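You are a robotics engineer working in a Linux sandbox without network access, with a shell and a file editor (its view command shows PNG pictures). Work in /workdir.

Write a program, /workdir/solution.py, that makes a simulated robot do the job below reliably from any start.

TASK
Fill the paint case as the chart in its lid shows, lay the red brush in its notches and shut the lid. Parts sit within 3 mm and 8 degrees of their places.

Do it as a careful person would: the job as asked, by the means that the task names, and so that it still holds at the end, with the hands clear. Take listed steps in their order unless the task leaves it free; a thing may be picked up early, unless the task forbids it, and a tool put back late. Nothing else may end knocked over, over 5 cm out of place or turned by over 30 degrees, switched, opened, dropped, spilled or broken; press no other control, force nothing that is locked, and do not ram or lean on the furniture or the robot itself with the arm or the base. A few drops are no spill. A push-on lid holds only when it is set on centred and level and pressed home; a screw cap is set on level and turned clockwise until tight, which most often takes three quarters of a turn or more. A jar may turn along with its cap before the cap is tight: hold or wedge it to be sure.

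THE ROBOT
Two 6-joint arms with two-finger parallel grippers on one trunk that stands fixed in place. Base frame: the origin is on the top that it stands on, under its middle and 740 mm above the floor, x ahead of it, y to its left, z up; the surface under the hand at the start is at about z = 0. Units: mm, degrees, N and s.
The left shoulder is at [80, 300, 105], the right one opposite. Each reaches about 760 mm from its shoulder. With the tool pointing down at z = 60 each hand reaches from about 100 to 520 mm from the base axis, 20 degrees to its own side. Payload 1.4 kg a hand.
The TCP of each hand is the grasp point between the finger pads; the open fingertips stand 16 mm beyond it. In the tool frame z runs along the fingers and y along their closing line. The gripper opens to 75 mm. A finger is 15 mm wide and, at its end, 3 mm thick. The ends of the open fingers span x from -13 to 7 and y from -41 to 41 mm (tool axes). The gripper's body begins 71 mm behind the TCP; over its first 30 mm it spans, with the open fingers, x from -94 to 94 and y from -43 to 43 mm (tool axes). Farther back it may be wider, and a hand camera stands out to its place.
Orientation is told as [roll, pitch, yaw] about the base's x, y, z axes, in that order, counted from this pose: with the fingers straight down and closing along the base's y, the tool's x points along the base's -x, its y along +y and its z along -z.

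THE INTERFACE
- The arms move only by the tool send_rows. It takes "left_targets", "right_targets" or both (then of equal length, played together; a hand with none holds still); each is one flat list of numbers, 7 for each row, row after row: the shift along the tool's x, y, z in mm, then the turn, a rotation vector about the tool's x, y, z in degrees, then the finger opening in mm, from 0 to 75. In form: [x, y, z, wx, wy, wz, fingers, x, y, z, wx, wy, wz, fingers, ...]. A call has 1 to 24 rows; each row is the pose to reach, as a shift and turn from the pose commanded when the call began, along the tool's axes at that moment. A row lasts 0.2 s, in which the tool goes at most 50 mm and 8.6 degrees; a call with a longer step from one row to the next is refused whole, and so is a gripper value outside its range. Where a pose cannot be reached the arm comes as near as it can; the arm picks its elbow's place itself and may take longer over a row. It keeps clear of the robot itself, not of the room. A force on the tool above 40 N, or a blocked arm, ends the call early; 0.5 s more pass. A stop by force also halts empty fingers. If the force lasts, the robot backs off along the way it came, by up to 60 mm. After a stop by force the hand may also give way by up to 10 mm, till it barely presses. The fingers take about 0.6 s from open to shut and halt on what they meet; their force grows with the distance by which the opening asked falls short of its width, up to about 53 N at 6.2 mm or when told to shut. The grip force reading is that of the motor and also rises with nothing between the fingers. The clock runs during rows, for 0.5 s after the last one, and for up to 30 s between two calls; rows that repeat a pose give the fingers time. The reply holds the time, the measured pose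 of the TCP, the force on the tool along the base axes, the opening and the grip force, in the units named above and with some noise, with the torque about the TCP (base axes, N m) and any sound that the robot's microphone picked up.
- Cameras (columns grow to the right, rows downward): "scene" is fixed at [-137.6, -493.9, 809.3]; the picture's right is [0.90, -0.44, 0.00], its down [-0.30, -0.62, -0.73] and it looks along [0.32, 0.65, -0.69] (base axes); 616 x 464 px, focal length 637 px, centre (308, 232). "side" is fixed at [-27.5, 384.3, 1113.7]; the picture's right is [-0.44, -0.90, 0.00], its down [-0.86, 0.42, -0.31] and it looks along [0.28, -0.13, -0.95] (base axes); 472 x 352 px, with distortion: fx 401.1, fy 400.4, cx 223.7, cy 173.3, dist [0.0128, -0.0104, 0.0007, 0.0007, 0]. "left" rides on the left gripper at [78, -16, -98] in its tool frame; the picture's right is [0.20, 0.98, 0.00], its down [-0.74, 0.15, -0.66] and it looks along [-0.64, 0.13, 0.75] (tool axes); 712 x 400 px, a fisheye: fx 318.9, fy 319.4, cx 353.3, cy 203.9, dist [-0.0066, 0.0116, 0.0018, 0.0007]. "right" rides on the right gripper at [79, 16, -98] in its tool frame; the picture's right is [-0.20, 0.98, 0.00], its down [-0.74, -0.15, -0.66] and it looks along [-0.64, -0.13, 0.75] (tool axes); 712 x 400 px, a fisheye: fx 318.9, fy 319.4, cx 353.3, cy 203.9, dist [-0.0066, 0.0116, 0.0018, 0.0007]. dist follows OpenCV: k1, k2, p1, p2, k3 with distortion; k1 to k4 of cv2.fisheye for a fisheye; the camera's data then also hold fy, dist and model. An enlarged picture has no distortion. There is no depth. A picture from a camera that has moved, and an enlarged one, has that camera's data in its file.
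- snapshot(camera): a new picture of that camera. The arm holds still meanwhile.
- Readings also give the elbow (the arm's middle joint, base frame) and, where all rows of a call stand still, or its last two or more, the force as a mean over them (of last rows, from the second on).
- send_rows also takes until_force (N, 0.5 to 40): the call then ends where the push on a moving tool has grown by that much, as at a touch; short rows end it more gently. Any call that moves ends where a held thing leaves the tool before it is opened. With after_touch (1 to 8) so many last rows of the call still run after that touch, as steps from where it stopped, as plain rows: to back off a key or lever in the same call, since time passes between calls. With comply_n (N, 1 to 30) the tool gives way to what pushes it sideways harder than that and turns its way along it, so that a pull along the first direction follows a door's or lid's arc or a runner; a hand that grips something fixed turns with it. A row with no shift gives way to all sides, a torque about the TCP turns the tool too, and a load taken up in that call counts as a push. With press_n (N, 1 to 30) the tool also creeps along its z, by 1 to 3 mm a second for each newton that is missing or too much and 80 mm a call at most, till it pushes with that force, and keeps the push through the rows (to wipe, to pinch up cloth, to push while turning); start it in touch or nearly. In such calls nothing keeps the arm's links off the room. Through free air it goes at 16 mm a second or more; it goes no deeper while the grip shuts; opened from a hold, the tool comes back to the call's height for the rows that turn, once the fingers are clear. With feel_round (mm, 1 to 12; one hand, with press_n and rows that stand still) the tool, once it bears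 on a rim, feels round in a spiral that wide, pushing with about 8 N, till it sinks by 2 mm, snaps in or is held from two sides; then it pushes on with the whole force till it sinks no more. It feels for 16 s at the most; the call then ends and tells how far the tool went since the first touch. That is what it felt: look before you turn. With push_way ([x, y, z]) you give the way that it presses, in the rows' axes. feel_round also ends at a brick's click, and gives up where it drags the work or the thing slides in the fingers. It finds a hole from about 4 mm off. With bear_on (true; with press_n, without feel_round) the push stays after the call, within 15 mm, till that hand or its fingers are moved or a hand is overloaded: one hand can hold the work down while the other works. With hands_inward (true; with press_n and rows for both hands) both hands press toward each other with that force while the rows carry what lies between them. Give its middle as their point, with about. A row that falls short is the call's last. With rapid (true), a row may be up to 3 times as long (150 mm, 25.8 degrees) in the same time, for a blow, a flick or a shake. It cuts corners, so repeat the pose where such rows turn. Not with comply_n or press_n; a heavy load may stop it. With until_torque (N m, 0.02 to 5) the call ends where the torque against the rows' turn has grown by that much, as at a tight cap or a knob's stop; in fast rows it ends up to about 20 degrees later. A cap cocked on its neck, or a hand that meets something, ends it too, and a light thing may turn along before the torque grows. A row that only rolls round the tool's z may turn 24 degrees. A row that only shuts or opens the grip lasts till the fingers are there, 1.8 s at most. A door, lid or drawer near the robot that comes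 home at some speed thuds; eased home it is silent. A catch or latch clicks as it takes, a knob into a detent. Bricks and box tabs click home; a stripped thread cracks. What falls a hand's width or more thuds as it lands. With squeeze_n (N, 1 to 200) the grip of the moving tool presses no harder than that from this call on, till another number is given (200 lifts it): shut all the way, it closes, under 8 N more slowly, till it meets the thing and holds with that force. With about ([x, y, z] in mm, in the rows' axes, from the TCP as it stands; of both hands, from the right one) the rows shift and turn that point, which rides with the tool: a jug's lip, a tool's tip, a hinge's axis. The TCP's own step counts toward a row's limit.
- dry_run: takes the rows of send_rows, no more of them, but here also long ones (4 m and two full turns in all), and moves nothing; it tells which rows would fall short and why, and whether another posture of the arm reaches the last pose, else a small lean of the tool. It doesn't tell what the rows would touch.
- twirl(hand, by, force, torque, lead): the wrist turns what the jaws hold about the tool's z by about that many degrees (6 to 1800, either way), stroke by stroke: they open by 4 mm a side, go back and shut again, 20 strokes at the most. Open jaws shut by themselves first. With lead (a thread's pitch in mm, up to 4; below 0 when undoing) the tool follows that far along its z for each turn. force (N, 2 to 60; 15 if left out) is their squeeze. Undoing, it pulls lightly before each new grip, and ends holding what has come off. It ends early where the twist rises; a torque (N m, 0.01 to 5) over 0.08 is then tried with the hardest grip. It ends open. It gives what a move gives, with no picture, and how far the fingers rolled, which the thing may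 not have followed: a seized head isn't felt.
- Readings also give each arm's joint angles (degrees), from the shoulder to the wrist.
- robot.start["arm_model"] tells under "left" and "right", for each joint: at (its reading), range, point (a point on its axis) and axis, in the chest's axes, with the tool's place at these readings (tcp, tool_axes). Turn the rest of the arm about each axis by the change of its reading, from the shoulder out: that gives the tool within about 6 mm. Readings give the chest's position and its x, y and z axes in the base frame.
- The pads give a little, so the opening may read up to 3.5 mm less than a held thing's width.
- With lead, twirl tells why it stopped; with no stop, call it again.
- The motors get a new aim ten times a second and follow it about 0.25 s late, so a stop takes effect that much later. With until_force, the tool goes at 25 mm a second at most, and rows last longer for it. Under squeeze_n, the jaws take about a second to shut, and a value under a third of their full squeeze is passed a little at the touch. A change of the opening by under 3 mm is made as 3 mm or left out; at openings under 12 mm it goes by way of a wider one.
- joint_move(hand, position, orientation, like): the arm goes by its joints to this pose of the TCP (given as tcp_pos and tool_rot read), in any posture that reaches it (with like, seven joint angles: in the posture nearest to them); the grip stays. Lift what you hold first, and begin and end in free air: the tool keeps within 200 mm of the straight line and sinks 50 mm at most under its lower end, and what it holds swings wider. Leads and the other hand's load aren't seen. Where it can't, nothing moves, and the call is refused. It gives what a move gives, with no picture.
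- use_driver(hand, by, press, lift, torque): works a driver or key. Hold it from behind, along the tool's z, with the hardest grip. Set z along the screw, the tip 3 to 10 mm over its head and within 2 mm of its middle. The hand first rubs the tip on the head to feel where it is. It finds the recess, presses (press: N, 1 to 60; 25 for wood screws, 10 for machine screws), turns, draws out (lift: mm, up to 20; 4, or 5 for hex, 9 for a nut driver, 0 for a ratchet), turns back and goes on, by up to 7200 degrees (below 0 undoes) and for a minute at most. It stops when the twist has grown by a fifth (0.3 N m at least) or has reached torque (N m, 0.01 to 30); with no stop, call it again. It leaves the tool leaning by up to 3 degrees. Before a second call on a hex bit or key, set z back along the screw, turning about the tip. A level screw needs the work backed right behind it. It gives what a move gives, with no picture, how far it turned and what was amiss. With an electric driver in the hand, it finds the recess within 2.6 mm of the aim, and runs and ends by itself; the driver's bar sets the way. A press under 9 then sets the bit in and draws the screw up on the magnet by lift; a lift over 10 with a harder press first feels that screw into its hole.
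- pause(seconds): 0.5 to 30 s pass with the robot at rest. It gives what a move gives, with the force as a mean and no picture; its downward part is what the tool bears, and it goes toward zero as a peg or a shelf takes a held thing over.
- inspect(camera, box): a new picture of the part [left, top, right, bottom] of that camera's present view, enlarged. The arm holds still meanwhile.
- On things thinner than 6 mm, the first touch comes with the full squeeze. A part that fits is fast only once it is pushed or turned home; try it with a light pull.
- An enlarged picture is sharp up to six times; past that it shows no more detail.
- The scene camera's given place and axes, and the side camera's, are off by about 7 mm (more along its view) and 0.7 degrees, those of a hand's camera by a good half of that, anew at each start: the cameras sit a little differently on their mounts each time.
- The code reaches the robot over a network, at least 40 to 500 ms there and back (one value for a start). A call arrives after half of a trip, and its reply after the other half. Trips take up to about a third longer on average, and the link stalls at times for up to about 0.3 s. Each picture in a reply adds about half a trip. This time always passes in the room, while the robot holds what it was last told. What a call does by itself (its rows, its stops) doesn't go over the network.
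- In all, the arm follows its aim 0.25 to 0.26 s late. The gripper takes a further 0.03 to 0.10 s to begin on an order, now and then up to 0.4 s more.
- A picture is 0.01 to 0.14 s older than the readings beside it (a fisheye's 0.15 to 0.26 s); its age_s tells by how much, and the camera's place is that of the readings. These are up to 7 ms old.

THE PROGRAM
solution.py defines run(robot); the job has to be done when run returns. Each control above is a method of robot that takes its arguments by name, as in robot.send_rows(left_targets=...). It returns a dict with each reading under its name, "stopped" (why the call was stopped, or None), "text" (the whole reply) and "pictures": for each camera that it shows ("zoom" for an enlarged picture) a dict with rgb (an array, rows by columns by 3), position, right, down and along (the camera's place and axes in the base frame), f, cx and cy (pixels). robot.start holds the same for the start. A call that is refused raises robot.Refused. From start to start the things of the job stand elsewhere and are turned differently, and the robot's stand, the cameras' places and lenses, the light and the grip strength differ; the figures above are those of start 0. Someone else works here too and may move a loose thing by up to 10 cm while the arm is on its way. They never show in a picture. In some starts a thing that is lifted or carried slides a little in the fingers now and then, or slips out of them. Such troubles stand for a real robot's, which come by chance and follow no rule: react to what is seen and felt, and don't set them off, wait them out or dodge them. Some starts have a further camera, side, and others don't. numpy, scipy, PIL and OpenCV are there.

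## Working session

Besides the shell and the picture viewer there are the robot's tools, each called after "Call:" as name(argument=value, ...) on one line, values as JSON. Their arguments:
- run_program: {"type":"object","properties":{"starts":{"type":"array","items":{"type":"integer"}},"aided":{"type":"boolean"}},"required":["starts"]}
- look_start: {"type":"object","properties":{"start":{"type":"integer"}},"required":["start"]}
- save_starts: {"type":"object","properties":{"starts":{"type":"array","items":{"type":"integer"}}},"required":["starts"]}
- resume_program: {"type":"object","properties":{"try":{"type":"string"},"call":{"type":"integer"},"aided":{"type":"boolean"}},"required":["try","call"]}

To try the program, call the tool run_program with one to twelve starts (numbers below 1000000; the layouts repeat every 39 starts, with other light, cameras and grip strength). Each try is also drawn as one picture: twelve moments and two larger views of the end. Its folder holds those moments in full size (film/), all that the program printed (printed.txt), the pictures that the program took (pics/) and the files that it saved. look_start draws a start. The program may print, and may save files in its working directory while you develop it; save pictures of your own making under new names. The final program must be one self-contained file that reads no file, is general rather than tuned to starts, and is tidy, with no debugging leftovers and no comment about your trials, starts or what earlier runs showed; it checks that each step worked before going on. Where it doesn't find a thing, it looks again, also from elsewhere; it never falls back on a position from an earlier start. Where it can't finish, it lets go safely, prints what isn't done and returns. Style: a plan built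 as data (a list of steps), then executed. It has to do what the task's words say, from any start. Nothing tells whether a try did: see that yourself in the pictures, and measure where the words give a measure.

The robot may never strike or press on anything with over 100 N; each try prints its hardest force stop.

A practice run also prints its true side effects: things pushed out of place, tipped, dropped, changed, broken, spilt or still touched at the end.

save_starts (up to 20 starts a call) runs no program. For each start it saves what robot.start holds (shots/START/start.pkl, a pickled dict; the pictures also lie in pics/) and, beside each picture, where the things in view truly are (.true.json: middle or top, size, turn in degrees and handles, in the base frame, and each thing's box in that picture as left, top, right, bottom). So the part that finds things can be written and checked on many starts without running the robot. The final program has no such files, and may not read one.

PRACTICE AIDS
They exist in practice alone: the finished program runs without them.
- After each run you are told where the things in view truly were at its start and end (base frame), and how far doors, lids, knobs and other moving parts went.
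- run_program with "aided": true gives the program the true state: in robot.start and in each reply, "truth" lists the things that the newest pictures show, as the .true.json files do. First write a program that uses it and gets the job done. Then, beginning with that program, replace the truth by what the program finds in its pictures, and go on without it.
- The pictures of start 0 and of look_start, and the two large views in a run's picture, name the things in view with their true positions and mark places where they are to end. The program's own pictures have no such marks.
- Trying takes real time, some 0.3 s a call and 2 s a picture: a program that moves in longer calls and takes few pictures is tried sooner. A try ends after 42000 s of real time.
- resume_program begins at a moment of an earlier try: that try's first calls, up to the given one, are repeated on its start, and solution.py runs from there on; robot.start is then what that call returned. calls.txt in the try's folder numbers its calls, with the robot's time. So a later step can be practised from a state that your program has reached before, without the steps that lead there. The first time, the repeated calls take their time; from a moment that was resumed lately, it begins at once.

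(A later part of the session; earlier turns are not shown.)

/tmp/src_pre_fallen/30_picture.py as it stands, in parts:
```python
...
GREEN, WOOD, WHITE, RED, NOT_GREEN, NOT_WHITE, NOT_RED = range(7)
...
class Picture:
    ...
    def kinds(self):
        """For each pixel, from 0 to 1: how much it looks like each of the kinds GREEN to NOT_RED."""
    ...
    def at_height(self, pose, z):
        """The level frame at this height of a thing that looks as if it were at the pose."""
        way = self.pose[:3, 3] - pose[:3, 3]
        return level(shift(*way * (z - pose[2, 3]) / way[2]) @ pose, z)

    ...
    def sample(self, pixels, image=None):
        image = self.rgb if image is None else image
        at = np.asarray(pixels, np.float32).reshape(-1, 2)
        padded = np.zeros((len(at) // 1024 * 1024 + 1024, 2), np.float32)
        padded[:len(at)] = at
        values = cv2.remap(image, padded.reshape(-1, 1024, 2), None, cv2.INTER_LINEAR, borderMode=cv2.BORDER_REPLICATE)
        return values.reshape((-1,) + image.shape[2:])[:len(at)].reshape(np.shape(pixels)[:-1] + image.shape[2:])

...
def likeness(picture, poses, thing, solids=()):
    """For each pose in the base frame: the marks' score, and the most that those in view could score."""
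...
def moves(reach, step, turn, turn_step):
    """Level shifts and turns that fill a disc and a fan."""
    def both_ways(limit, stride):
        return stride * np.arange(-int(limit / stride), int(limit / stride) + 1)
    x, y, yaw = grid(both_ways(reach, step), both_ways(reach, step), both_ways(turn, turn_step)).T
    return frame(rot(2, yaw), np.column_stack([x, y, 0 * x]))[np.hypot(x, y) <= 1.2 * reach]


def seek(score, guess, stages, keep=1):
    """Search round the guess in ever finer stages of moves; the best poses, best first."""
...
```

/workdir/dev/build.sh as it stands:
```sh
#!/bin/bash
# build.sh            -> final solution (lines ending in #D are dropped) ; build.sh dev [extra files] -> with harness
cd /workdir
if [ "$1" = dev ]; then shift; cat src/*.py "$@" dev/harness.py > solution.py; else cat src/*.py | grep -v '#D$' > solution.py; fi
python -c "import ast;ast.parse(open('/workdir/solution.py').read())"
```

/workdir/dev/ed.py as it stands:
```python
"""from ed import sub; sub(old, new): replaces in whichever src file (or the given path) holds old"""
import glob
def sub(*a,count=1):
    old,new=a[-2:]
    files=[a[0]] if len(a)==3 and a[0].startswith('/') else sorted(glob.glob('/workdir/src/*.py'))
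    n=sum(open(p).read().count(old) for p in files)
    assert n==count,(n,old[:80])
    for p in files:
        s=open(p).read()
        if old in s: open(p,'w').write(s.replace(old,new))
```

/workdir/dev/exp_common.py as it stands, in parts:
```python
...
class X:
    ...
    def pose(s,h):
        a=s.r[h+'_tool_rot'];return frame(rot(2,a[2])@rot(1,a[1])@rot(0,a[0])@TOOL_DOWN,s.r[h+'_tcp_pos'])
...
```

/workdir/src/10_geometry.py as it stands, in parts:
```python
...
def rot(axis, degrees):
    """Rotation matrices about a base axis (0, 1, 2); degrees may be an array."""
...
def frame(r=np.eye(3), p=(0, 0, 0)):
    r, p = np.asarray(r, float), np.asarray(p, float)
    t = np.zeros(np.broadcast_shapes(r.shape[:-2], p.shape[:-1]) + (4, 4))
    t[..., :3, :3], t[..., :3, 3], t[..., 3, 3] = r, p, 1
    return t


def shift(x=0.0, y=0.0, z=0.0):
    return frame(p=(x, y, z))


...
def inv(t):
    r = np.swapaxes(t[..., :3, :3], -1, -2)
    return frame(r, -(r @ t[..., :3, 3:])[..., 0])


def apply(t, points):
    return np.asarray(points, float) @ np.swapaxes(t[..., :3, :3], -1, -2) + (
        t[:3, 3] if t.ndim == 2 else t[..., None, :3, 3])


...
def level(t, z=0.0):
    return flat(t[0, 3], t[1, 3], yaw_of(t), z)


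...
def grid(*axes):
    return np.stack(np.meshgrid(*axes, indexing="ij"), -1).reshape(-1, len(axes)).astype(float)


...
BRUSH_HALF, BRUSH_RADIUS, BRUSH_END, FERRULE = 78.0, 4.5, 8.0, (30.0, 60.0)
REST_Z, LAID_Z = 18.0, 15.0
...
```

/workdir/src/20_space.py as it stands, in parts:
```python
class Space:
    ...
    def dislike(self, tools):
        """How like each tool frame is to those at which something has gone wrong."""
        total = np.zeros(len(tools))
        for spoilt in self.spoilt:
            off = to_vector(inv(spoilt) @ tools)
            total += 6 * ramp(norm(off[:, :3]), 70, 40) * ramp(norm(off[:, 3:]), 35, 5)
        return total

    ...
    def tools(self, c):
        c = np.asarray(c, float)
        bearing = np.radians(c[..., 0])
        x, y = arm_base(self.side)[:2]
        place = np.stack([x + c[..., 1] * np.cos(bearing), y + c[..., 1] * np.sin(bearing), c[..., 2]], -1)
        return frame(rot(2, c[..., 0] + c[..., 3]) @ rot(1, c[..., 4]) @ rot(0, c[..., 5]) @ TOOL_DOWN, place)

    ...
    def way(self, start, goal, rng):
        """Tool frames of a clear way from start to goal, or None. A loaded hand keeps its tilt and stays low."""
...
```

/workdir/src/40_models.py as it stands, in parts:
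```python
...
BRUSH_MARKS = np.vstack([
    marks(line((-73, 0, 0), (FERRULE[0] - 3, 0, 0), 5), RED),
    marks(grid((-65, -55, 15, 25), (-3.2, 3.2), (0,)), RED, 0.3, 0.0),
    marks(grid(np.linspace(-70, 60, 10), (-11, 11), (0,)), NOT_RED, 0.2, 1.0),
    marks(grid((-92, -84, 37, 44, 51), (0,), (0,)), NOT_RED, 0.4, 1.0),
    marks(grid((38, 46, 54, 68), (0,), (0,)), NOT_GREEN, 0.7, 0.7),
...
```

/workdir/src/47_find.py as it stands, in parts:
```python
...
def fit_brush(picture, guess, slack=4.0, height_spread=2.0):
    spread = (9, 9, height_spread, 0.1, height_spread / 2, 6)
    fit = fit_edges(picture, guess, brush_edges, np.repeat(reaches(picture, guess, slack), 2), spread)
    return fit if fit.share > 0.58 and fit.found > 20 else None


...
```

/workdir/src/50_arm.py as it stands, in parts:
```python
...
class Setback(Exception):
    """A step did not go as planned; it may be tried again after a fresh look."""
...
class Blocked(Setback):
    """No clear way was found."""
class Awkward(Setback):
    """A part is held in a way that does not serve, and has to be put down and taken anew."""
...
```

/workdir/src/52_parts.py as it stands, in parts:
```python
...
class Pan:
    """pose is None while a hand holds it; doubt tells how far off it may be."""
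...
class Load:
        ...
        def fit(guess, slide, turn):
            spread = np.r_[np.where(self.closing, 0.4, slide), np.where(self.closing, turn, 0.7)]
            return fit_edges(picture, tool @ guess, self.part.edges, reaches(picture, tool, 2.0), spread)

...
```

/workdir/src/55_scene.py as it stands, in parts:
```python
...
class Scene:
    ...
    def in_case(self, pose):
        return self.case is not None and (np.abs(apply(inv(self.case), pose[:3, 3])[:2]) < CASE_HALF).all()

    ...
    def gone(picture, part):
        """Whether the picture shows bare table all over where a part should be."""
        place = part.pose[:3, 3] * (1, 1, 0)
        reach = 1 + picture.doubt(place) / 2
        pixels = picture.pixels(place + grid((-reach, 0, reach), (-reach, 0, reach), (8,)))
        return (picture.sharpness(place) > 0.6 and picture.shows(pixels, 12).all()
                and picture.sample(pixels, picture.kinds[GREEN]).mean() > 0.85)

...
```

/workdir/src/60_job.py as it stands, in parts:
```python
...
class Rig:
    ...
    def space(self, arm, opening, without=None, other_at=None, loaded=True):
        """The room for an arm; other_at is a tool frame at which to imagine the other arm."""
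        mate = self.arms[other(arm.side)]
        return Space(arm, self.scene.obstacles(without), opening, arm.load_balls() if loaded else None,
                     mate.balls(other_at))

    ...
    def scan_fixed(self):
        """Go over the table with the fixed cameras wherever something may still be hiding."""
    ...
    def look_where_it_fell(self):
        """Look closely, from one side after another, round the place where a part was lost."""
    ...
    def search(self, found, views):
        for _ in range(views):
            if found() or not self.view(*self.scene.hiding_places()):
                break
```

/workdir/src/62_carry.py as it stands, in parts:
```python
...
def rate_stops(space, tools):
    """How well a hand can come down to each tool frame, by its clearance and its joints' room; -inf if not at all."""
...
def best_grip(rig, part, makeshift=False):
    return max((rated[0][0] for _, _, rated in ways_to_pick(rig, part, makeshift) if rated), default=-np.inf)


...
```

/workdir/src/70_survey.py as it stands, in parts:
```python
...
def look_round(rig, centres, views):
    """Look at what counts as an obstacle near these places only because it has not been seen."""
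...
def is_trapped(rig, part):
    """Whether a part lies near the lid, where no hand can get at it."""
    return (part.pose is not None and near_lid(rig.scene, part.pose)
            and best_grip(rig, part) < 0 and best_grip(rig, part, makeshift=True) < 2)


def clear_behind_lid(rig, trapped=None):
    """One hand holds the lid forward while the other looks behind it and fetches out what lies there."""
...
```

```bash
cd /workdir; grep -E '!!|down \[|load ' runs/028_start45/dbg.txt | sed -E 's/^\[([0-9]+) p[0-9]+ t[0-9]+\] +/\1 /' | cut -c1-110 | tr '\n' '|' | sed 's/|\([0-9]* !!TRY\)/\n\1/g' | sed 's/!! *//g' | cut -c1-260; sort -n /tmp/a.txt /tmp/b.txt | sed "s/{'z': (-1.0, [^}]*set_down[^}]*}//" | cut -c1-200
```

```text
24 TRY (0, 1, 0) 24 (-3 -1 22 y92 t17) (241 -446 0 y93 t0)|27 Moved the pan was not where it had been|27 the pan was not where it had been
27 TRY (0, 0, 1) 24 (-1 -5 23 y75 t30) (169 42 0 y107 t0)|34 down [ 1.5 -1.5 -2.6 -0.   0.1 -0.2]|36 width 23.4|38 load 0.47/106 slipped 0.81/104 [ 0.4  3.8  4.8 -1.6  0.4 -1.2]|45 put (157 70 0 y129 t0) True
45 TRY (0, 1, 1) 24 (3 -2 22 y-105 t14) (180 -288 0 y33 t0)|52 down [-0.9 -0.1 -0.2 -0.3 -0.1  0. ]|54 width 25.2|57 load 0.45/111 slipped 0.49/121 [-0.   0.7 -2.6  4.3 -0.4 -0.6]|63 put (199 -270 0 y33 t0) True
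63 TRY (1, 1, 0) 24 (2 16 23 y98 t33) (229 269 0 y33 t0)|70 down [-0.8  0.7  0.4 -0.2  0.1  0. ]|72 width 24.8|75 load 0.25/120 slipped 0.28/118 [ 0.  -0.2 -0.   4.9 -0.  -0. ]|81 put (205 306 0 y162 t0) True
81 TRY (0, 1, 0) 24 (-3 1 22 y-92 t17) (287 236 0 y-5 t0)|87 down [ 0.6 -0.1  0.1  0.1  0.3 -0.4]|89 width 25.2|92 load 0.61/76 slipped 0.59/76 [ 0.1  0.3 -1.1  0.8  0.8 -0.9]|99 put (274 236 0 y83 t0) True
99 TRY (1, 0, 0) 24 (0 8 23 y-90 t0) (199 -270 0 y33 t0)|106 down [ 0.1 -0.5 -0.9  0.3  0.2 -0.1]|108 width 23.1|115 put (197 -303 0 y176 t0) True
115 TRY (0, 1, 0) 36 (5 -2 23 y3 t22) (274 236 0 y83 t0)|120 Moved the pan was not where it had been|120 the pan was not where it had been
125 TRY (0, 0, 1) 36 (3 -1 24 y165 t20) (257 -437 0 y92 t0)|132 down [-1.   0.6  0.3  0.1  0.  -0.1]|134 width 39.9|136 load 0.22/159 slipped 0.22/158 [ 0.  -0.1  0.3 -0.1  1.1  0.5]|143 put (236 -424 0 y85 t0) True
143 TRY (0, 1, 1) 36 (-5 -0 23 y162 t22) (187 -167 0 y-4 t0)|149 down [ 1.4 -0.6  1.2  0.1  0.1  0. ]|151 width 36.4|153 load 0.28/123 slipped 0.37/124 [-1.8  0.3  0.3 -1.3 -1.3  0.7]|158 put (172 -180 0 y140 t0) True
158 TRY (1, 1, 0) 36 (-13 -2 23 y175 t31) (157 70 0 y129 t0)|165 down [ 0.1 -1.2  0.5 -0.1 -0.1  0.2]|167 width 36.8|169 load 0.34/128 slipped 0.42/123 [-5.2  0.4  1.6 -0.9  5.2 -0.4]|175 put (185 45 0 y45 t0) True
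175 TRY (0, 1, 0) 36 (-1 -2 22 y-2 t14) (185 45 0 y45 t0)|183 down [ 0.4 -0.9 -1.1 -0.1  0.2 -0.1]|185 width 36.8|188 load 0.70/128 slipped 0.71/130 [-0.5  0.2 -1.  -1.7 -0.7 -2.8]|195 put (172 57 0 y-5 t0) True
195 TRY (1, 0, 0) 36 (-2 -0 23 y180 t40) (479 -370 0 y45 t0)|202 down [ 0.1 -1.   0.  -0.1 -0.1  0.2]|204 width 35.0|214 put (462 -360 0 y-85 t0) True
214 TRY (0, 1, 0) 24 (3 3 22 y92 t17) (299 389 0 y46 t0)|221 down [-0.1  0.4 -1.1 -0.   0.2  0. ]|223 width 24.8|225 load 0.39/117 slipped 0.39/126 [ 0.1 -0.2 -1.9  2.4 -0.6  0.6]|232 put (292 384 0 y86 t0) True
232 TRY (0, 0, 1) 24 (-1 3 24 y105 t10) (278 -228 0 y25 t0)|239 down [-0.1 -1.  -0.2  0.   0.2 -0. ]|241 width 23.4|248 put (244 -231 0 y95 t0) True
248 TRY (0, 1, 1) 24 (3 2 22 y105 t14) (172 57 0 y-5 t0)|255 down [-0.6  0.1 -0.7 -0.  -0.1  0. ]|257 width 25.5|259 load 0.48/125 slipped 0.55/124 [-0.7  1.5  0.3 -3.3 -1.   0.4]|265 put (173 68 0 y107 t0) True
265 TRY (1, 1, 0) 24 (3 10 22 y-88 t17) (173 68 0 y107 t0)|271 down [ 0.2 -0.1 -0.2 -0.1  0.  -0.3]|273 width 25.2|275 load 0.36/131 slipped 0.37/130 [ 0.1 -0.4 -1.   0.5 -0.5  0.5]|281 put (147 86 0 y15 t0) True
281 TRY (0, 1, 0) 24 (3 5 23 y95 t24) (244 -231 0 y95 t0)|288 down [-0.8 -0.1 -1.2  0.1  0.1 -0.4]|290 width 24.8|292 load 0.15/113 slipped 0.33/114 [-0.9 -1.9  0.9  6.1 -0.8  0.4]|298 put (231 -241 0 y154 t0) True
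298 TRY (1, 0, 0) 24 (0 4 24 y-90 t20) (147 86 0 y15 t0)|304 down [-1.4 -1.6 -1.1 -0.2  0.2  0.1]|306 width 23.4|309 load 0.77/117 slipped 0.77/117 [-0.4 -0.1  0.4  0.1  0.2 -1.2]|316 put (141 74 0 y-91 t0) True
316 TRY (0, 1, 0) 36 (3 2 22 y177 t22) (277 236 0 y83 t0)|323 down [-0.1  0.4 -0.3  0.  -0.3  0.1]|325 width 36.8|327 load 0.79/87 slipped 0.96/98 [  2.8  -0.5  -4.3   0.5 -10.7  -2.1]|333 put (254 232 0 y19 t0) True
333 TRY (0, 0, 1) 36 (-8 -2 23 y-165 t40) (292 384 0 y86 t0)|339 down [ 0.1 -0.2  0.8 -0.   0.1  0. ]|341 width 35.3|350 put (266 389 0 y91 t0) True
350 TRY (0, 1, 1) 36 (5 -0 23 y18 t22) (141 74 0 y-91 t0)|357 down [ 0.7 -1.2  0.6  0.5 -0.  -0.2]|359 width 37.1|361 load 0.72/136 slipped 0.78/123 [-0.9 -0.4  1.5 -1.8  1.7 -0.5]|368 put (145 77 0 y105 t0) True
368 TRY (1, 1, 0) 36 (3 -2 23 y178 t14) (171 -177 0 y142 t0)|374 down [-0.1 -0.6 -0.3  0.  -0.2  0.1]|376 width 36.4|378 load 0.37/127 slipped 0.38/127 [-0.   0.4  0.3 -1.1 -0.3  0.7]|385 put (159 -170 0 y135 t0) True
385 TRY (0, 1, 0) 36 (3 -2 23 y2 t14) (145 77 0 y105 t0)|393 down [-0.3 -0.3  0.2  0.2  0.  -0.1]|395 width 36.4|397 load 0.33/124 slipped 0.36/124 [ 0.2  0.   0.8 -0.9  0.2 -0.3]|404 put (147 107 0 y35 t0) True
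404 TRY (1, 0, 0) 36 (7 -0 23 y-0 t0) (231 -241 0 y154 t0)|412 down [-0.2  1.   0.2 -0.   0.1 -0.1]|414 width 35.3|424 put (206 -238 0 y126 t0) True|
0 OK 31s 227 via*2; lid(l 90 -4) {'lid': (-1.0, 'brush[319   0]:move/pick/put_aside/fetch'), 'z': (-1.0, 'pan[248  35]:move/lower/set_down/put_aside')}
1 OK 29s 246 lid(l 90 55); via*2; lid(l 104 -4) 
2 OK 33s 232 lid(r 90 55); via; lid(l -90 -4) {'table': (-7.0, ':move/raise_hands/attempt/execute'), 'z': (-1.0, 'pan[439 100]:move/lower/set_down/put_aside')}
3 OK 40s 256 lid(l -104 30); via*3; !fill well 1 of the front row: no clear way for the right arm*2; lid(l -104 -4) 
4 OK 26s 255 lid(l -90 55); via*3; lid(l -104 -4) 
5 OK 43s 258 lid(r -90 30); via*2; lid(r -90 -4) 
6 OK 20s 210 via; lid(l -104 -4) 
7 OK 55s 248 via*3; lid(l 104 -4) 
8 OK 18s 222 via*2; lid(r 104 -4) 
9 OK 25s 232 lid(l -104 30); via; lid(r 104 -4) 
10 OK 31s 230 lid(r 90 55); via; lid(l 90 -4) 
11 OK 26s 235 lid(r 104 30); via; lid(r 90 -4) 
12 OK 28s 244 lid(l -90 55); via*2; lid(l 90 -4) 
13 LEFT fill well 1 of the back row 22s 4 !fill well 1 of the back row: no clear way for the left arm*7 {}
14 OK 29s 253 lid(l -104 55); via*2; lid(r -104 -4) 
15 OK 22s 223 via; lid(l -104 -4) 
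16 OK 19s 216 via; lid(l 90 -4) 
17 OK 33s 260 via*5; lid(l 104 -4) 
18 OK 25s 237 lid(l -50 55); via*2; lid(l -104 -4) 
19 OK 27s 226 via*2; lid(l 104 -4) 
20 OK 25s 238 lid(l -104 30); via; lid(l -104 -4) 
21 OK 37s 253 via*4; !fill well 6 of the front row: the pan cannot be put in as it is held*2; lid(r -104 -4) 
22 OK 31s 216 via; lid(l 104 -4) 
23 OK 109s 259 lid(l 90 55); via*2; !fill well 4 of the back row: no clear way for the right arm; !fill well 6 of the front row: no clear way for the right arm*3; lid(l 90 -4) 
24 OK 54s 249 via*3; lid(l 104 -4) 
25 OK 37s 257 lid(l 50 55); via*3; lid(l 104 -4) 
26 OK 29s 241 lid(l -90 30); via; lid(r 104 -4) 
27 OK 34s 239 lid(l -90 30); via; lid(r 90 -4) 
28 OK 56s 219 via; !fill well 4 of the back row: no clear way for the right arm; lid(l 90 -4) 
29 OK 23s 243 lid(l -90 30); via*2; lid(r -104 -4) 
30 OK 17s 211 via; lid(l 104 -4) 
31 OK 21s 230 lid(l -104 30); via; lid(r -90 -4) 
32 LEFT fill well 2 of the front row 69s 124 !fetch out pans from behind the lid: the lid cannot be held aside*3; via; !fill well 2 of the front row: the lid cannot be held aside*7 
33 OK 24s 214 via; lid(l -90 -4) {'table': (-11.0, ':move/raise_hands/attempt/execute'), 'z': (-1.0, 'pan[455 -29]:move/lower/set_down/put_aside')}
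34 OK 17s 212 via; lid(r 90 -4) 
35 OK 55s 262 lid(l -90 55); via*3; !fill well 4 of the front row: no clear way for the left arm; lid(l -90 -4) 
36 OK 30s 244 lid(r -90 55); via*2; lid(r -90 -4) 
37 OK 16s 226 via*2; lid(r 104 -4) 
38 OK 29s 252 lid(r 90 30); via*2; lid(r 90 -4) 
```

```bash
cd /workdir
cat src/20_space.py; cd dev; export OMP_NUM_THREADS=1; python fake.py -v 13 | head -8
```

```text
class Space:
    """The room that one arm has among a set of obstacles, and ways through it."""

    LOW = 45.0
    TRAVEL_GAP = 12.0
    WEIGHTS = np.array([6.0, 1.0, 1.0, 2.0, 3.0, 3.0])

    def __init__(self, arm, obstacles, opening, load=None, other=None):
        self.side, self.offsets, self.spoilt = arm.side, arm.offsets, arm.spoilt
        self.opening, self.load, self.other = opening, load, other
        self.low = [o for o in obstacles if o.top < self.LOW]
        self.tall = [o for o in obstacles if o.top >= self.LOW]

    def room(self, tools):
        """How many degrees the joints' readings keep from their limits."""
        return joint_room(joints_of(self.side, tools) - self.offsets)

    def gaps(self, tools):
        """Clearance (mm, 30 at most) for each tool frame; -99 where the joints don't reach."""
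        tools = np.asarray(tools).reshape(-1, 4, 4)
        q = joints_of(self.side, tools)
        reached = joint_room(q - self.offsets) > 1.5
        result = np.full(len(tools), -99.0)
        if not reached.any():
            return result
        centres, radii = arm_balls(self.side, q[reached], self.opening, self.load)
        lever = norm(centres - apply(tools[reached], [(0, 0, TIP_Z)]))
        radii = radii + 0.045 * np.clip(lever - 20, 0, 300)
        gap = np.minimum(centres[..., 2] - radii, 30.0)
        low = centres[..., 2] - radii < self.LOW + 30
        gap[low] = np.minimum(gap[low], self._distance(self.low, centres[low]) - radii[low])
        gap = np.minimum(gap, self._distance(self.tall, centres) - radii)
        outer = len(LINK_BALLS[0]) + len(LINK_BALLS[1]) - 1
        to_trunk = self._distance(TRUNK, centres[:, outer:])
        close = (to_trunk - radii[:, outer:]).min(-1) < 30
        as_read = arm_balls(self.side, q[reached][close] - self.offsets, self.opening, self.load)[0]
        to_trunk[close] = np.minimum(to_trunk[close], self._distance(TRUNK, as_read[:, outer:]) - 3)
        gap[:, outer:] = np.minimum(gap[:, outer:], to_trunk - radii[:, outer:])
        if self.other is not None:
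            near, sizes = self.other
            squared = (centres ** 2).sum(-1)[..., None] + (near ** 2).sum(-1) - 2 * centres @ near.T
            gap = np.minimum(gap, (np.sqrt(np.maximum(squared, 0)) - sizes).min(-1) - radii)
        result[reached] = gap.min(-1)
        return result

    def dislike(self, tools):
        """How like each tool frame is to those at which something has gone wrong."""
        total = np.zeros(len(tools))
        for spoilt in self.spoilt:
            off = to_vector(inv(spoilt) @ tools)
            total += 6 * ramp(norm(off[:, :3]), 70, 40) * ramp(norm(off[:, 3:]), 35, 5)
        return total

    @staticmethod
    def _distance(obstacles, points):
        d = np.full(points.shape[:-1], 999.0)
        for o in obstacles:
            d = np.minimum(d, o.distance(points))
        return d

    def coordinates(self, tool):
        """Bearing, radius and height about the arm's base; heading off the bearing, pitch and lean."""
        x, y = tool[:2, 3] - arm_base(self.side)[:2]
        bearing = np.degrees(np.arctan2(y, x))
        lean, pitch, yaw = Rotation.from_matrix(tool[:3, :3] @ TOOL_DOWN).as_euler("xyz", degrees=True)
        return np.array([bearing, np.hypot(x, y), tool[2, 3], wrap(yaw - bearing), pitch, lean])

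    def tools(self, c):
        c = np.asarray(c, float)
        bearing = np.radians(c[..., 0])
        x, y = arm_base(self.side)[:2]
        place = np.stack([x + c[..., 1] * np.cos(bearing), y + c[..., 1] * np.sin(bearing), c[..., 2]], -1)
        return frame(rot(2, c[..., 0] + c[..., 3]) @ rot(1, c[..., 4]) @ rot(0, c[..., 5]) @ TOOL_DOWN, place)

    def length(self, a, b):
        return norm((b - a) * self.WEIGHTS)

    def steps(self, a, b, step=10.0):
        return np.linspace(a, b, int(self.length(a, b) / step) + 2)

    def way(self, start, goal, rng):
        """Tool frames of a clear way from start to goal, or None. A loaded hand keeps its tilt and stays low."""
        ends = np.array([self.coordinates(start), self.coordinates(goal)])
        end_gaps = np.minimum(self.gaps(np.array([start, goal])), self.TRAVEL_GAP) - 1.0
        if end_gaps[1] < -8:
            return None

        def free(c):
            need = np.minimum(self.TRAVEL_GAP, (end_gaps + 0.06 * self.length(c[:, None], ends)).min(-1))
            if end_gaps[0] < -50:
                need = np.where(self.length(c, ends[0]) < 30, -100, np.maximum(need, 0))
            return self.gaps(self.tools(c)) >= need

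        def clear(a, b):
            return free(self.steps(a, b)).all()

        corners = [ends[0], ends[1]] if clear(*ends) else self._search(ends, free, rng)
        if corners is None:
            return None
        for _ in range(30 if len(corners) > 2 else 0):
            dense = np.vstack([self.steps(a, b, 30)[:-1] for a, b in zip(corners, corners[1:])] + [corners[-1]])
            owner = np.concatenate([[k] * (len(self.steps(a, b, 30)) - 1)
                                    for k, (a, b) in enumerate(zip(corners, corners[1:]))] + [[len(corners) - 1]])
            i, j = sorted(rng.integers(len(dense), size=2))
            if owner[j] > owner[i] and clear(dense[i], dense[j]):
                corners = corners[:owner[i] + 1] + [dense[i], dense[j]] + corners[owner[j] + 1:]
        return self.tools(np.vstack([self.steps(a, b, 15)[1:] for a, b in zip(corners, corners[1:])]))

    def _search(self, ends, free, rng):
        """Grow a tree from either end until the two meet."""
        trees = [[(ends[0], None)], [(ends[1], None)]]

        def grow(tree, target):
            k = int(np.argmin(self.length(np.array([c for c, _ in tree]), target)))
            steps = self.steps(tree[k][0], target)
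            ok = free(steps)
            n = len(ok) if ok.all() else int(np.argmin(ok))
            for c in [*steps[6:n - 1:8], *(steps[n - 1:n] if n > 1 else [])]:
                tree.append((c, k))
                k = len(tree) - 1
            return k, ok.all()

        def branch(tree, k):
            return [] if k is None else branch(tree, tree[k][1]) + [tree[k][0]]

        low, high = ends.min(0), ends.max(0)
        for attempt in range(400):
            width = min(1.0, 0.25 + attempt / 80)
            loose = width if self.load is None else max(0.0, width - 0.6)
            below = np.array([25, 60 + 200 * width, 0, 60 * width, 45 * loose, 30 * loose])
            above = np.array([25, 120 * width, 30 + 200 * (width if self.load is None else width ** 2),
                              60 * width, 15 * loose, 30 * loose])
            targets = rng.uniform(np.maximum(low - below, (-150, 110, 0, -125, -70, -70)), high + above, (12, 6))
            targets = targets[free(targets)]
            if len(targets):
                first = attempt % 2
                i, _ = grow(trees[first], targets[0])
                j, met = grow(trees[1 - first], trees[first][i][0])
                if met:
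                    corners = branch(trees[first], i) + branch(trees[1 - first], j)[::-1]
                    return corners[::-1] if first else corners
        return None
  pick left pan [333  30] 55 24.0 -3.9 -> [100 118   0]
fill well 1 of the back row: no clear way for the left arm
  pick left pan [333  30] 52 24.0 -3.9 -> [140 -56   0]
fill well 1 of the back row: no clear way for the left arm
  pick left pan [333  30] 53 24.0 -3.9 -> [146  -2   0]
fill well 1 of the back row: no clear way for the left arm
  pick left pan [333  30] 54 24.0 -5.3 -> [115 112   0]
fill well 1 of the back row: no clear way for the left arm
```

```bash
cd /workdir; cat src/64_lid.py
```

```text
# ---------------------------------------------------------------------------
# Turning the lid
# ---------------------------------------------------------------------------

OVERLAP, PLAY, LET_DOWN = 17.0, 9.0, -4.0


def fork_frame(x, flip, slope, slant, angle):
    """The tool frame, in the case's, and the opening that put the lid's edge between the fingers.

    The fingers point along a lid of the angle slope, turned sideways by slant. Over the last degrees the
    lower one stays above the case's rim and slides out from under the lid; angles below 0 draw it on.
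    """
    edge = apply(lid_frame(HERE, max(angle, 0)), (x, -LID_LENGTH, LID_INNER))
    axes = frame(rot(0, -slope), edge)
    skew, thick = np.radians(slope - max(angle, 0)), LID_OUTER - LID_INNER
    depth = OVERLAP + thick * max(0.0, -np.sin(skew))
    outer = PLAY + max(thick * np.cos(skew), thick / np.cos(skew) + depth * np.tan(skew))
    inner = max(min(0.0, depth * np.tan(skew)) - PLAY * ramp(angle, 80, LID_OPEN), outer - 3 - OPEN)
    opening, tip = min(OPEN, outer - inner), apply(axes, (0, depth, inner))
    if tip[2] < TRAY_Z + 4:
        tip[1:] = edge[1] + (edge[2] - TRAY_Z - 4) / np.tan(np.radians(slope)) + 3 * min(angle, 0), TRAY_Z + 4
    r = axes[:3, :3] @ rot(2, slant) @ rot(0, -90) @ rot(2, 90 + 90 * flip)
    return frame(r, tip + axes[:3, 2] * opening / 2) @ shift(z=-TIP_Z), opening


@dataclass
class Fork:
    """A way to turn the lid with its edge loosely between the open fingers, so that it can neither fall nor slam.

    first and last are the fingers' slope and slant with the lid open and at the angle end.
    """
    arm: Arm
    x: float
    flip: int
    first: np.ndarray
    last: np.ndarray
    end: float

    def at(self, angle):
        slope, slant = self.last + (self.first - self.last) * ramp(angle, max(self.end, 0), LID_OPEN)
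        return fork_frame(self.x, self.flip, slope, slant, angle)

    def sweep(self, case, start, end, step):
        angles = np.linspace(start, end, int(abs(end - start) / step) + 2)
        tools, openings = zip(*map(self.at, angles))
        return angles, case @ np.array(tools), np.array(openings)

    def drawn_back(self, case, angle, distance):
        slope = self.first[0] if angle == LID_OPEN else self.last[0]
        return case @ shift(*rot(0, -slope) @ (0, -distance, 0)) @ self.at(angle)[0]


def lid_shell(case, angle):
    """The lid as a hollow tray with its tab."""
    lid, (x, y) = lid_frame(case, max(angle, 0)), (CASE_HALF[0], -LID_LENGTH)
    return [block(lid, low, high) for low, high in (
        ((-x, y, 13), (x, 0, LID_OUTER)), ((-x, y, LID_INNER), (x, y + 7, LID_OUTER)),
        ((-x, y, LID_INNER), (7 - x, 0, LID_OUTER)), ((x - 7, y, LID_INNER), (x, 0, LID_OUTER)),
        ((-19, y - 13, 8), (19, y, LID_OUTER + 1)))]


def rate_fork_frames(rig, arm, space, angle, tools, openings):
    """How well a hand can stand at these frames with the lid at the angle; -inf if not at all."""
    room = space.room(tools)
    gaps = np.full(len(tools), -99.0)
    gaps[room > 4] = space.gaps(shift(z=8 * (angle < 20)) @ tools[room > 4])
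    for k in np.flatnonzero(gaps > 2):
        gaps[k] = min(gaps[k], 8 + Space(arm, lid_shell(rig.scene.case, angle), openings[k]).gaps(tools[k])[0])
    return np.where(gaps > 2, np.minimum(gaps, 12) + 0.4 * np.minimum(room, 14), -np.inf)


def ways_to_fork(rig, end, sides=tuple(SIDE)):
    """Forks that can turn the lid from open to the angle, best first."""
    scene, found = rig.scene, []
    slants = np.arange(-60, 61, 15)
    starts = grid((47, 55, 65, 75, 88, 100, 112), slants)
    ends = grid([slope for slope in (30, 37, 45, 55, 65, 75) if abs(slope - max(end, 0)) <= 55], slants)
    for side in sides:
        arm, mate = rig.arms[side], rig.arms[other(side)]
        space = Space(arm, scene.low_blocks() + [scene.table], OPEN, None, mate.balls(rig.berth(mate)))

        def best(x, flip, options, angle):
            tools, openings = zip(*(fork_frame(x, flip, *option, angle) for option in options))
            ratings = rate_fork_frames(rig, arm, space, angle, scene.case @ np.array(tools), openings)
            ratings -= 0.06 * np.abs(options[:, 1]) + 0.002 * np.maximum(np.abs(options[:, 0] - angle) - 15, 0) ** 2
            return [(ratings[k], options[k]) for k in np.argsort(-ratings)[:2] if ratings[k] > -np.inf]

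        for x, flip in itertools.product((-104, -90, 90, 104) + (-50, 50) * (end > 20), (-1, 1)):
            firsts = best(x, flip, starts, LID_OPEN)
            for (a, first), (b, last) in itertools.product(firsts, best(x, flip, ends, end) if firsts else []):
                fork = Fork(arm, x, flip, first, last, end)
                stops = [(LID_OPEN, fork.drawn_back(scene.case, LID_OPEN, 40), OPEN),
                         *list(zip(*fork.sweep(scene.case, LID_OPEN, end, 14)))[1:-1]]
                worst = min(rate_fork_frames(rig, arm, space, angle, tool[None], [opening])[0] for angle, tool, opening in stops)
                if worst > -np.inf:
                    found.append((a + b + worst, fork))
                    break
    return [fork for _, fork in sorted(found, key=lambda pair: -pair[0])]


def take_lid(rig, fork):
    """Put the fingers round the open lid's edge and ease it forward."""
    arm, scene, case = fork.arm, rig.scene, rig.scene.case
    rig.park(rig.arms[other(arm.side)])
    rig.travel(arm, fork.drawn_back(case, LID_OPEN, 40), OPEN, wary=True)
    rig.glance(arm)
    if shifted(case, scene.case):
        raise Moved("the case")
    arm.follow([fork.drawn_back(scene.case, LID_OPEN, distance) for distance in (33, 16, 0)], [OPEN] * 3, 1)
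    turn_lid(rig, fork, 95.0)
    if not feels_lid(arm):
        raise Setback("the lid is not between the fingers")
    turn_lid(rig, fork, fork.end)


def turn_lid(rig, fork, angle):
    arm, scene = fork.arm, rig.scene
    angles, tools, openings = fork.sweep(scene.case, scene.lid, angle, 2.0)
    reached = -1
    try:
        arm.follow(tools, openings, 10)
    except Setback:
        reached = np.argmin(norm(tools[:, :3, 3] - arm.tool[:3, 3]))
        raise
    finally:
        arm.at_lid, scene.lid = tools[reached], max(angles[reached], 0)


def feels_lid(arm):
    """Whether the lid is between the fingers."""
    opening = arm.opening
    arm.move(opening=0, squeeze_n=4)
    width = arm.width
    arm.move(opening=opening)
    dbg('lid width', width)  #D
    return width > 8


def leave_lid_open(rig, fork):
    arm, scene = fork.arm, rig.scene
    if arm.at_lid is not None:
        try:
            turn_lid(rig, fork, LID_OPEN)
        finally:
            arm.at_lid, scene.lid = None, LID_OPEN
        arm.move([fork.drawn_back(scene.case, LID_OPEN, distance) for distance in (0, 40)], OPEN)
        rig.glance(arm)


def imagine_held_lid(rig, fork, question):
    """The answer to a question about the scene, if the lid were held by this fork."""
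    fork.arm.at_lid, rig.scene.lid = rig.scene.case @ fork.at(fork.end)[0], fork.end
    try:
        return question()
    finally:
        fork.arm.at_lid, rig.scene.lid = None, LID_OPEN


def best_hold(rig, parts):
    """The fork that leaves the other hand the best grips on parts behind the lid, or None."""
    def grips_left(fork, makeshift):
        return imagine_held_lid(rig, fork, lambda: [max(20 + best_grip(rig, part, makeshift), 0) for part in parts])

    forks = [(0.03 * angle - 0.4 * rank, fork) for side, angle in itertools.product(SIDE, (55.0, 30.0))
             for rank, fork in enumerate(ways_to_fork(rig, angle, [side]))]
    best, best_rating = None, 0.0
    for makeshift in (False, True):
        for liking, fork in forks:
            grips = grips_left(fork, makeshift) if liking > 0 or not makeshift else [0]
            if any(grips) and sum(grips) + liking > best_rating:
                best, best_rating = fork, sum(grips) + liking
        if best_rating > 21 * len(parts):
            break
    return best
```

```bash
cd /workdir; export OMP_NUM_THREADS=1; cat > /tmp/e.py <<'E'
import sys; sys.path.insert(0,'/workdir/dev')
from ed import sub
sub('''        ways = [way for way in itertools.product((0, 1, -1), repeat=3) if not (way[0] and way[2])]
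''','''        ways = [way for way in grid((0, 1, -1), (0, 1, -1), (0, 1, -1, 1.8, -1.8)) if not (way[0] and way[2])]
''')
sub("width + 12 + 3 * abs(lean) + 5 * abs(skew),","width + 12 + 3 * abs(lean) + 6 * abs(skew),")
sub('''        if way is None:
            raise Blocked(f"no clear way for the {arm.side} arm")
''','''        if way is None:
            arm.spoilt.append(goal)
            raise Blocked(f"no clear way for the {arm.side} arm")
''')
sub('''    if wanted() is None:
        rig.look_again(lambda: wanted() is not None)
    for n in range(5):
        part = wanted()
        if part is None:
            clear_behind_lid(rig)
            continue
''','''    if wanted() is None:
        rig.look_again(wanted)
    if wanted() is None:
        clear_behind_lid(rig)
    for n in range(5):
        if wanted() and best_grip(rig, wanted()) < 4:
            look_round(rig, [wanted().pose[:3, 3]], 2)
        if wanted() and n == 0 and is_trapped(rig, wanted()):
            with suppress(Awkward):
                clear_behind_lid(rig, [wanted()])
        part = wanted()
        if part is None:
            break
''')
sub('''raise Setback("the lid cannot be held aside")''','''raise Awkward("the lid cannot be held aside")''')
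sub('''raise Setback("something is still out of reach behind the lid")''','''raise Awkward("something is still out of reach behind the lid")''')
sub('''        scene.fallen = None

    def look_again(self, found):
        """Search afresh for something that is not where it was."""
        self.scene.table.unseen = np.maximum(self.scene.table.unseen, 0.15)
        self.scan_fixed()
        self.search(found, 8)
''','''        scene.missed, scene.fallen = scene.fallen or scene.missed, None

    def look_again(self, found):
        """Search afresh for something that is not where it was."""
        scene = self.scene
        scene.table.unseen = np.maximum(scene.table.unseen, 0.15)
        self.scan_fixed()
        self.search(found, 8)
        if not found():
            scene.fallen, scene.missed = scene.missed, None
            self.look_where_it_fell()
''')
sub("self.pans, self.filled, self.fallen = [], {}, None","self.pans, self.filled, self.fallen, self.missed = [], {}, None, None")
sub('''def rate_stops(space, tools):
    """How well a hand can come down to each tool frame, by its clearance and its joints' room; -inf if not at all."""''','''def rate_stops(space, tools, reserve=1.0):
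    """How well a hand can come down to each tool frame, by its clearance and its joints' room; -inf if not at all."""''')
sub("    worth = np.flatnonzero(room > 4)\n    if len(worth):\n        down","    worth = np.flatnonzero(room > 2.5 + 1.5 * reserve)\n    if len(worth):\n        down")
sub("np.where((down > 0.3) & (gap > 1.5), rating - space.dislike(tools[worth]), -np.inf)","np.where(np.minimum(down + 1.2, gap) > 1.5 * reserve, rating - space.dislike(tools[worth]), -np.inf)")
sub("shift(z=2) @ scene.case @ goals @ inv(held))","shift(z=2) @ scene.case @ goals @ inv(held), 0)")
sub('''        guesses = [seek(lambda poses: likeness(picture, poses, BRUSH_MARKS)[0], picture.at_height(self.pose, z),
                        [moves(12, 2, 6, 2), moves(2, 1, 1, 1)])[0] for z in (REST_Z, 11.0, BRUSH_RADIUS)]
        fits = [fit_brush(picture, guess, 4.5, 4.0) for guess in guesses]
''','''        """Its fit in a close picture, or None. Off its rest it may lie aslant on something."""
        guesses = [seek(lambda poses: likeness(picture, poses, BRUSH_MARKS)[0], picture.at_height(level(self.pose), z),
                        [moves(12, 2, 6, 2), moves(2, 1, 1, 1)])[0] for z in (25.0, REST_Z, 11.0, BRUSH_RADIUS)]
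        slants = frame(rot(1, np.array([0.0] if self.pose[2, 3] == REST_Z else [0, 6, -6])))
        fits = [fit_brush(picture, guess @ slant, 4.5, 4.0) for guess in guesses for slant in slants]
''')
E
grep -n "def at_height" -A8 src/30_picture.py; grep -n "^def level" -A4 src/10_geometry.py; grep -n "LAID_Z\b.*=\|REST_Z.*=" src/40_models.py; grep -n "^class .*Setback\|^class Setback" -A2 src/*.py
```

```text
93:    def at_height(self, pose, z):
94-        """The level frame at this height of a thing that looks as if it were at the pose."""
95-        way = self.pose[:3, 3] - pose[:3, 3]
96-        return level(shift(*way * (z - pose[2, 3]) / way[2]) @ pose, z)
97-
98-    def shows(self, pixels, border=2):
99-        inside = ((pixels >= border) & (pixels < self.size - 1 - border)).all(-1)
100-        at = np.where(inside[..., None], pixels, 0).astype(int)
101-        return inside & (self.hidden[at[..., 1], at[..., 0]] == 0)
79:def level(t, z=0.0):
80-    return flat(t[0, 3], t[1, 3], yaw_of(t), z)
81-
82-
83-def wrap(degrees, period=360.0):
src/50_arm.py:7:class Setback(Exception):
src/50_arm.py-8-    """A step did not go as planned; it may be tried again after a fresh look."""
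src/50_arm.py-9-
--
src/50_arm.py:11:class Moved(Setback):
src/50_arm.py-12-    """Something is not where it was, and the plan for it has to be made anew."""
src/50_arm.py-13-
--
src/50_arm.py:18:class Blocked(Setback):
src/50_arm.py-19-    """No clear way was found."""
src/50_arm.py-20-
--
src/50_arm.py:22:class Awkward(Setback):
src/50_arm.py-23-    """A part is held in a way that does not serve, and has to be put down and taken anew."""
src/50_arm.py-24-
```

```bash
cd /workdir; sed -i 's/picture.at_height(level(self.pose), z)/picture.at_height(self.pose, z)/' /tmp/e.py; python /tmp/e.py; cat src/45_table.py; grep -n "LAID_Z" src/40_models.py; (cd dev; OMP_NUM_THREADS=1 python fake.py 13 & OMP_NUM_THREADS=1 python fake.py 32; wait)
```

```text
# ---------------------------------------------------------------------------
# The table top
# ---------------------------------------------------------------------------

def disc(radius):
    return cv2.getStructuringElement(cv2.MORPH_ELLIPSE, (2 * int(round(radius)) + 1,) * 2)


class Table:
    """A map of where the top was seen bare. As an obstacle, it is every wide patch that was not.

    Beyond the top's outline those are walls; within it, the leaflet, which leans back from its long front edge.
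    """

    STEP = 5.0
    XS, YS = np.arange(-450, 950, STEP), np.arange(-950, 950, STEP)
    CELLS = grid(XS, YS, (0,)).reshape(len(XS), len(YS), 3)
    TALL, WIDE, LEAN = 275.0, 150.0, 0.44
    top = np.inf

    def __init__(self):
        self.bare = np.zeros(self.CELLS.shape[:2], bool)
        self.unseen = np.ones(self.bare.shape)
        self.lean = np.zeros(3)
        self.to_tall = self.to_wall = self.to_edge = np.zeros(self.bare.shape)

    def add(self, picture, blockers):
        """Note the bare table that a picture shows, and where it shows something else."""
        green = cv2.morphologyEx(np.uint8(picture.kinds[GREEN] > 0.5), cv2.MORPH_CLOSE, disc(2))
        sure = cv2.erode(green, disc(0.7 * picture.skew * picture.focal[0]))
        pixels = picture.pixels(self.CELLS)
        shown = picture.shows(pixels) & (picture.doubt(self.CELLS) < 40)
        cells, pixels = self.CELLS[shown], pixels[shown]
        bare = np.zeros(self.bare.shape, np.uint8)
        bare[shown] = picture.sample(pixels, sure)
        self.bare |= cv2.erode(bare, disc(picture.slack / self.STEP)) > 0
        plain = ramp(picture.sharpness(cells), 0.35, 0.7) * in_sight(cells, picture.pose[:3, 3], blockers)
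        self.unseen[shown] *= 1 - plain * np.where(picture.sample(pixels, green) > 0, 0.98, 0.65)

    def under(self, boxes, margin):
        mask = np.zeros(self.bare.shape, np.uint8)
        for box in boxes:
            corners = (box.corners()[:, 1::-1] - (self.YS[0], self.XS[0])) / self.STEP
            cv2.fillConvexPoly(mask, cv2.convexHull(np.round(corners).astype(np.int32)), 1)
        return cv2.dilate(mask, disc(margin / self.STEP)) > 0

    def update(self, known):
        """Work the distances out anew; known are boxes that account for what is not bare."""
        _, labels, stats, _ = cv2.connectedComponentsWithStats(np.uint8(self.bare))
        low = self.bare & (stats[labels, cv2.CC_STAT_AREA] * self.STEP ** 2 > 4000) | self.under(known, 15)
        table = cv2.fillConvexPoly(np.zeros(low.shape, np.uint8), cv2.convexHull(cv2.findNonZero(np.uint8(low))), 1)
        room = np.maximum.accumulate(table[::-1])[::-1]
        doubtful = np.uint8(~low & (room == table))
        wide = cv2.morphologyEx(doubtful, cv2.MORPH_OPEN, disc(self.WIDE / 2 / self.STEP))
        tall = doubtful & cv2.dilate(wide, disc(0.22 * self.WIDE / self.STEP))
        self.to_tall, self.to_wall, self.to_edge = self._signed(1 - tall), self._signed(room), self._signed(table)
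        foot = (self.to_tall < 0) & (self.to_tall > -8) & (self.to_edge > 15) & (self.unseen < 0.6)
        self.lean = self.LEAN * self._across(self.CELLS[foot])

    def _across(self, cells):
        """The way, from the robot, across a long straight row of these cells; zero if there is none."""
        ways = rot(2, np.arange(-58, 59, 2)) @ (1.0, 0, 0)
        counts = [np.convolve(np.histogram(cells @ way, np.arange(0, 1000, 5))[0], np.ones(3)).max() for way in ways]
        return ways[np.argmax(np.convolve(counts, np.ones(5), "same"))] * (max(counts) * self.STEP > 270)

    def _signed(self, free):
        inside, outside = (cv2.distanceTransform(mask, cv2.DIST_L2, 5) for mask in (free, 1 - free))
        return self.STEP * (inside - outside)

    def at(self, values, points):
        index = (points[..., :2] - (self.XS[0], self.YS[0])) / self.STEP + 0.5
        index = np.clip(index, 0, np.subtract(values.shape, 1)).astype(int)
        return values[index[..., 0], index[..., 1]]

    def distance(self, points):
        foot = points - self.lean * np.clip(points[..., 2:], 0, self.TALL)
        beside = np.maximum(self.at(self.to_tall, points), 0.9 * self.at(self.to_tall, foot))
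        above = points[..., 2] - self.TALL
        tall = np.where((beside > 0) & (above > 0), np.hypot(beside, above), np.maximum(beside, above))
        return np.minimum(tall, self.at(self.to_wall, points))
32 OK 68s 256 !fetch out pans from behind the lid: the lid cannot be held aside*3; via*4; lid(l 90 -4) {'z': (-1.0, 'pan[202  45]:move/lower/set_down/put_aside')}
13 OK 74s 243 !fill well 1 of the back row: no clear way for the left arm; via*3; lid(l 90 -4) {'z': (-1.0, 'pan[121 188]:move/lower/set_down/put_aside')}
```

```bash
cd /workdir; export OMP_NUM_THREADS=1; cat > /tmp/e.py <<'E'
import sys; sys.path.insert(0,'/workdir/dev')
from ed import sub
sub('''        if fit is None:
            self.brush = None if known and self.gone(picture, known) else known
''','''        if fit is None or not self.in_case(fit.pose) and green_beside(picture, fit.pose) < 0.15:
            self.brush = None if known and self.gone(picture, known) else known
''')
sub('''def find_shut_case(picture, guess):
''','''def green_beside(picture, brush):
    """The share of bare table on both sides of a brush."""
    pixels = picture.pixels(apply(level(brush), grid(np.linspace(-70, 70, 8), (-35, 35), (0,))))
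    return picture.sample(pixels, picture.kinds[GREEN]).mean()


def find_shut_case(picture, guess):
''')
E
python /tmp/e.py; dev/build.sh dev dev/exp_sab.py; rm -rf /tmp/src_029; cp -r src /tmp/src_029
```

```text
(no output)
```

Call:
run_program(starts=[47], aided=true)

```text
start 47: the program ran to its end; ended at 561 s after 224 calls; force stops 0; side effects: none; picture: runs/029_start47/film.png
truly, at the start (base frame, mm): paint case middle [345.0, -107.0, 9.0], turned -98.0 degrees; paint pan middle [546.0, -432.0, 8.0], turned 166.0 degrees; paint pan middle [197.0, -167.0, 8.0], turned -37.0 degrees; paint pan middle [436.0, 62.0, 8.0], turned 35.0 degrees; paint pan middle [575.0, -233.0, 8.0], turned -6.0 degrees; paint pan middle [365.0, 123.0, 8.0], turned 111.0 degrees; paint pan middle [108.0, 40.0, 8.0], turned -42.0 degrees; paint pan middle [86.0, 112.0, 8.0], turned -23.0 degrees; paint pan middle [211.0, -303.0, 8.0], turned 98.0 degrees; paint pan middle [435.0, -278.0, 8.0], turned -157.0 degrees; paint pan middle [308.0, -416.0, 8.0], turned -137.0 degrees; paint pan middle [283.0, 72.0, 8.0], turned -119.0 degrees; paint pan middle [210.0, 58.0, 8.0], turned 169.0 degrees; watercolour brush middle [411.0, -393.0, 18.0], turned -73.0 degrees; brush rest middle [411.0, -393.0, 10.0], turned -73.0 degrees; paint case lid middle [467.0, -125.0, 84.0], turned to 112.0 degrees (shut 0.0, open 112.0)
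truly, at the end (base frame, mm): paint case middle [345.0, -108.0, 9.0], turned -98.0 degrees; paint pan middle [397.0, -26.0, 14.0], turned -98.0 degrees; paint pan middle [392.0, -61.0, 14.0], turned 81.0 degrees; paint pan middle [388.0, -96.0, 14.0], turned 82.0 degrees; paint pan middle [383.0, -131.0, 14.0], turned -99.0 degrees; paint pan middle [418.0, -42.0, 27.0], turned 54.0 degrees; paint pan middle [108.0, 40.0, 8.0], turned -42.0 degrees; paint pan middle [86.0, 112.0, 8.0], turned -23.0 degrees; paint pan middle [211.0, -303.0, 8.0], turned 98.0 degrees; paint pan middle [435.0, -278.0, 8.0], turned -157.0 degrees; paint pan middle [308.0, -416.0, 8.0], turned -137.0 degrees; paint pan middle [283.0, 72.0, 8.0], turned -119.0 degrees; paint pan middle [210.0, 58.0, 8.0], turned 169.0 degrees; watercolour brush middle [411.0, -393.0, 18.0], turned -73.0 degrees; brush rest middle [411.0, -393.0, 10.0], turned -73.0 degrees; paint case lid middle [467.0, -125.0, 84.0], turned to 112.0 degrees (shut 0.0, open 112.0)
truly, parts that move: paint case lid turns from 0 (shut) to 112 (open) degrees: 112 at the start, 112 to 112 on the way, 112 at the end
fill well 1 of the back row: the pan left the right hand
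fill well 3 of the back row: the pan left the right hand
fill well 5 of the back row: the pan left the right hand
fill well 5 of the back row: the lid cannot be held aside
fill well 5 of the back row: the lid cannot be held aside
fill well 5 of the back row: the lid cannot be held aside
fill well 5 of the back row: the lid cannot be held aside
fill well 5 of the back row: the lid cannot be held aside
fill well 5 of the back row: the lid cannot be held aside
Not done: fill well 5 of the back row; fill well 6 of the back row; fill well 1 of the front row; fill well 2 of the front row; fill well 3 of the front row; fill well 4 of the front row; fill well 5 of the front row; fill well 6 of the front row; lay the brush in its notches; shut the lid
calls 225 pics 101 clock 560.6 real 745 robot 536
```

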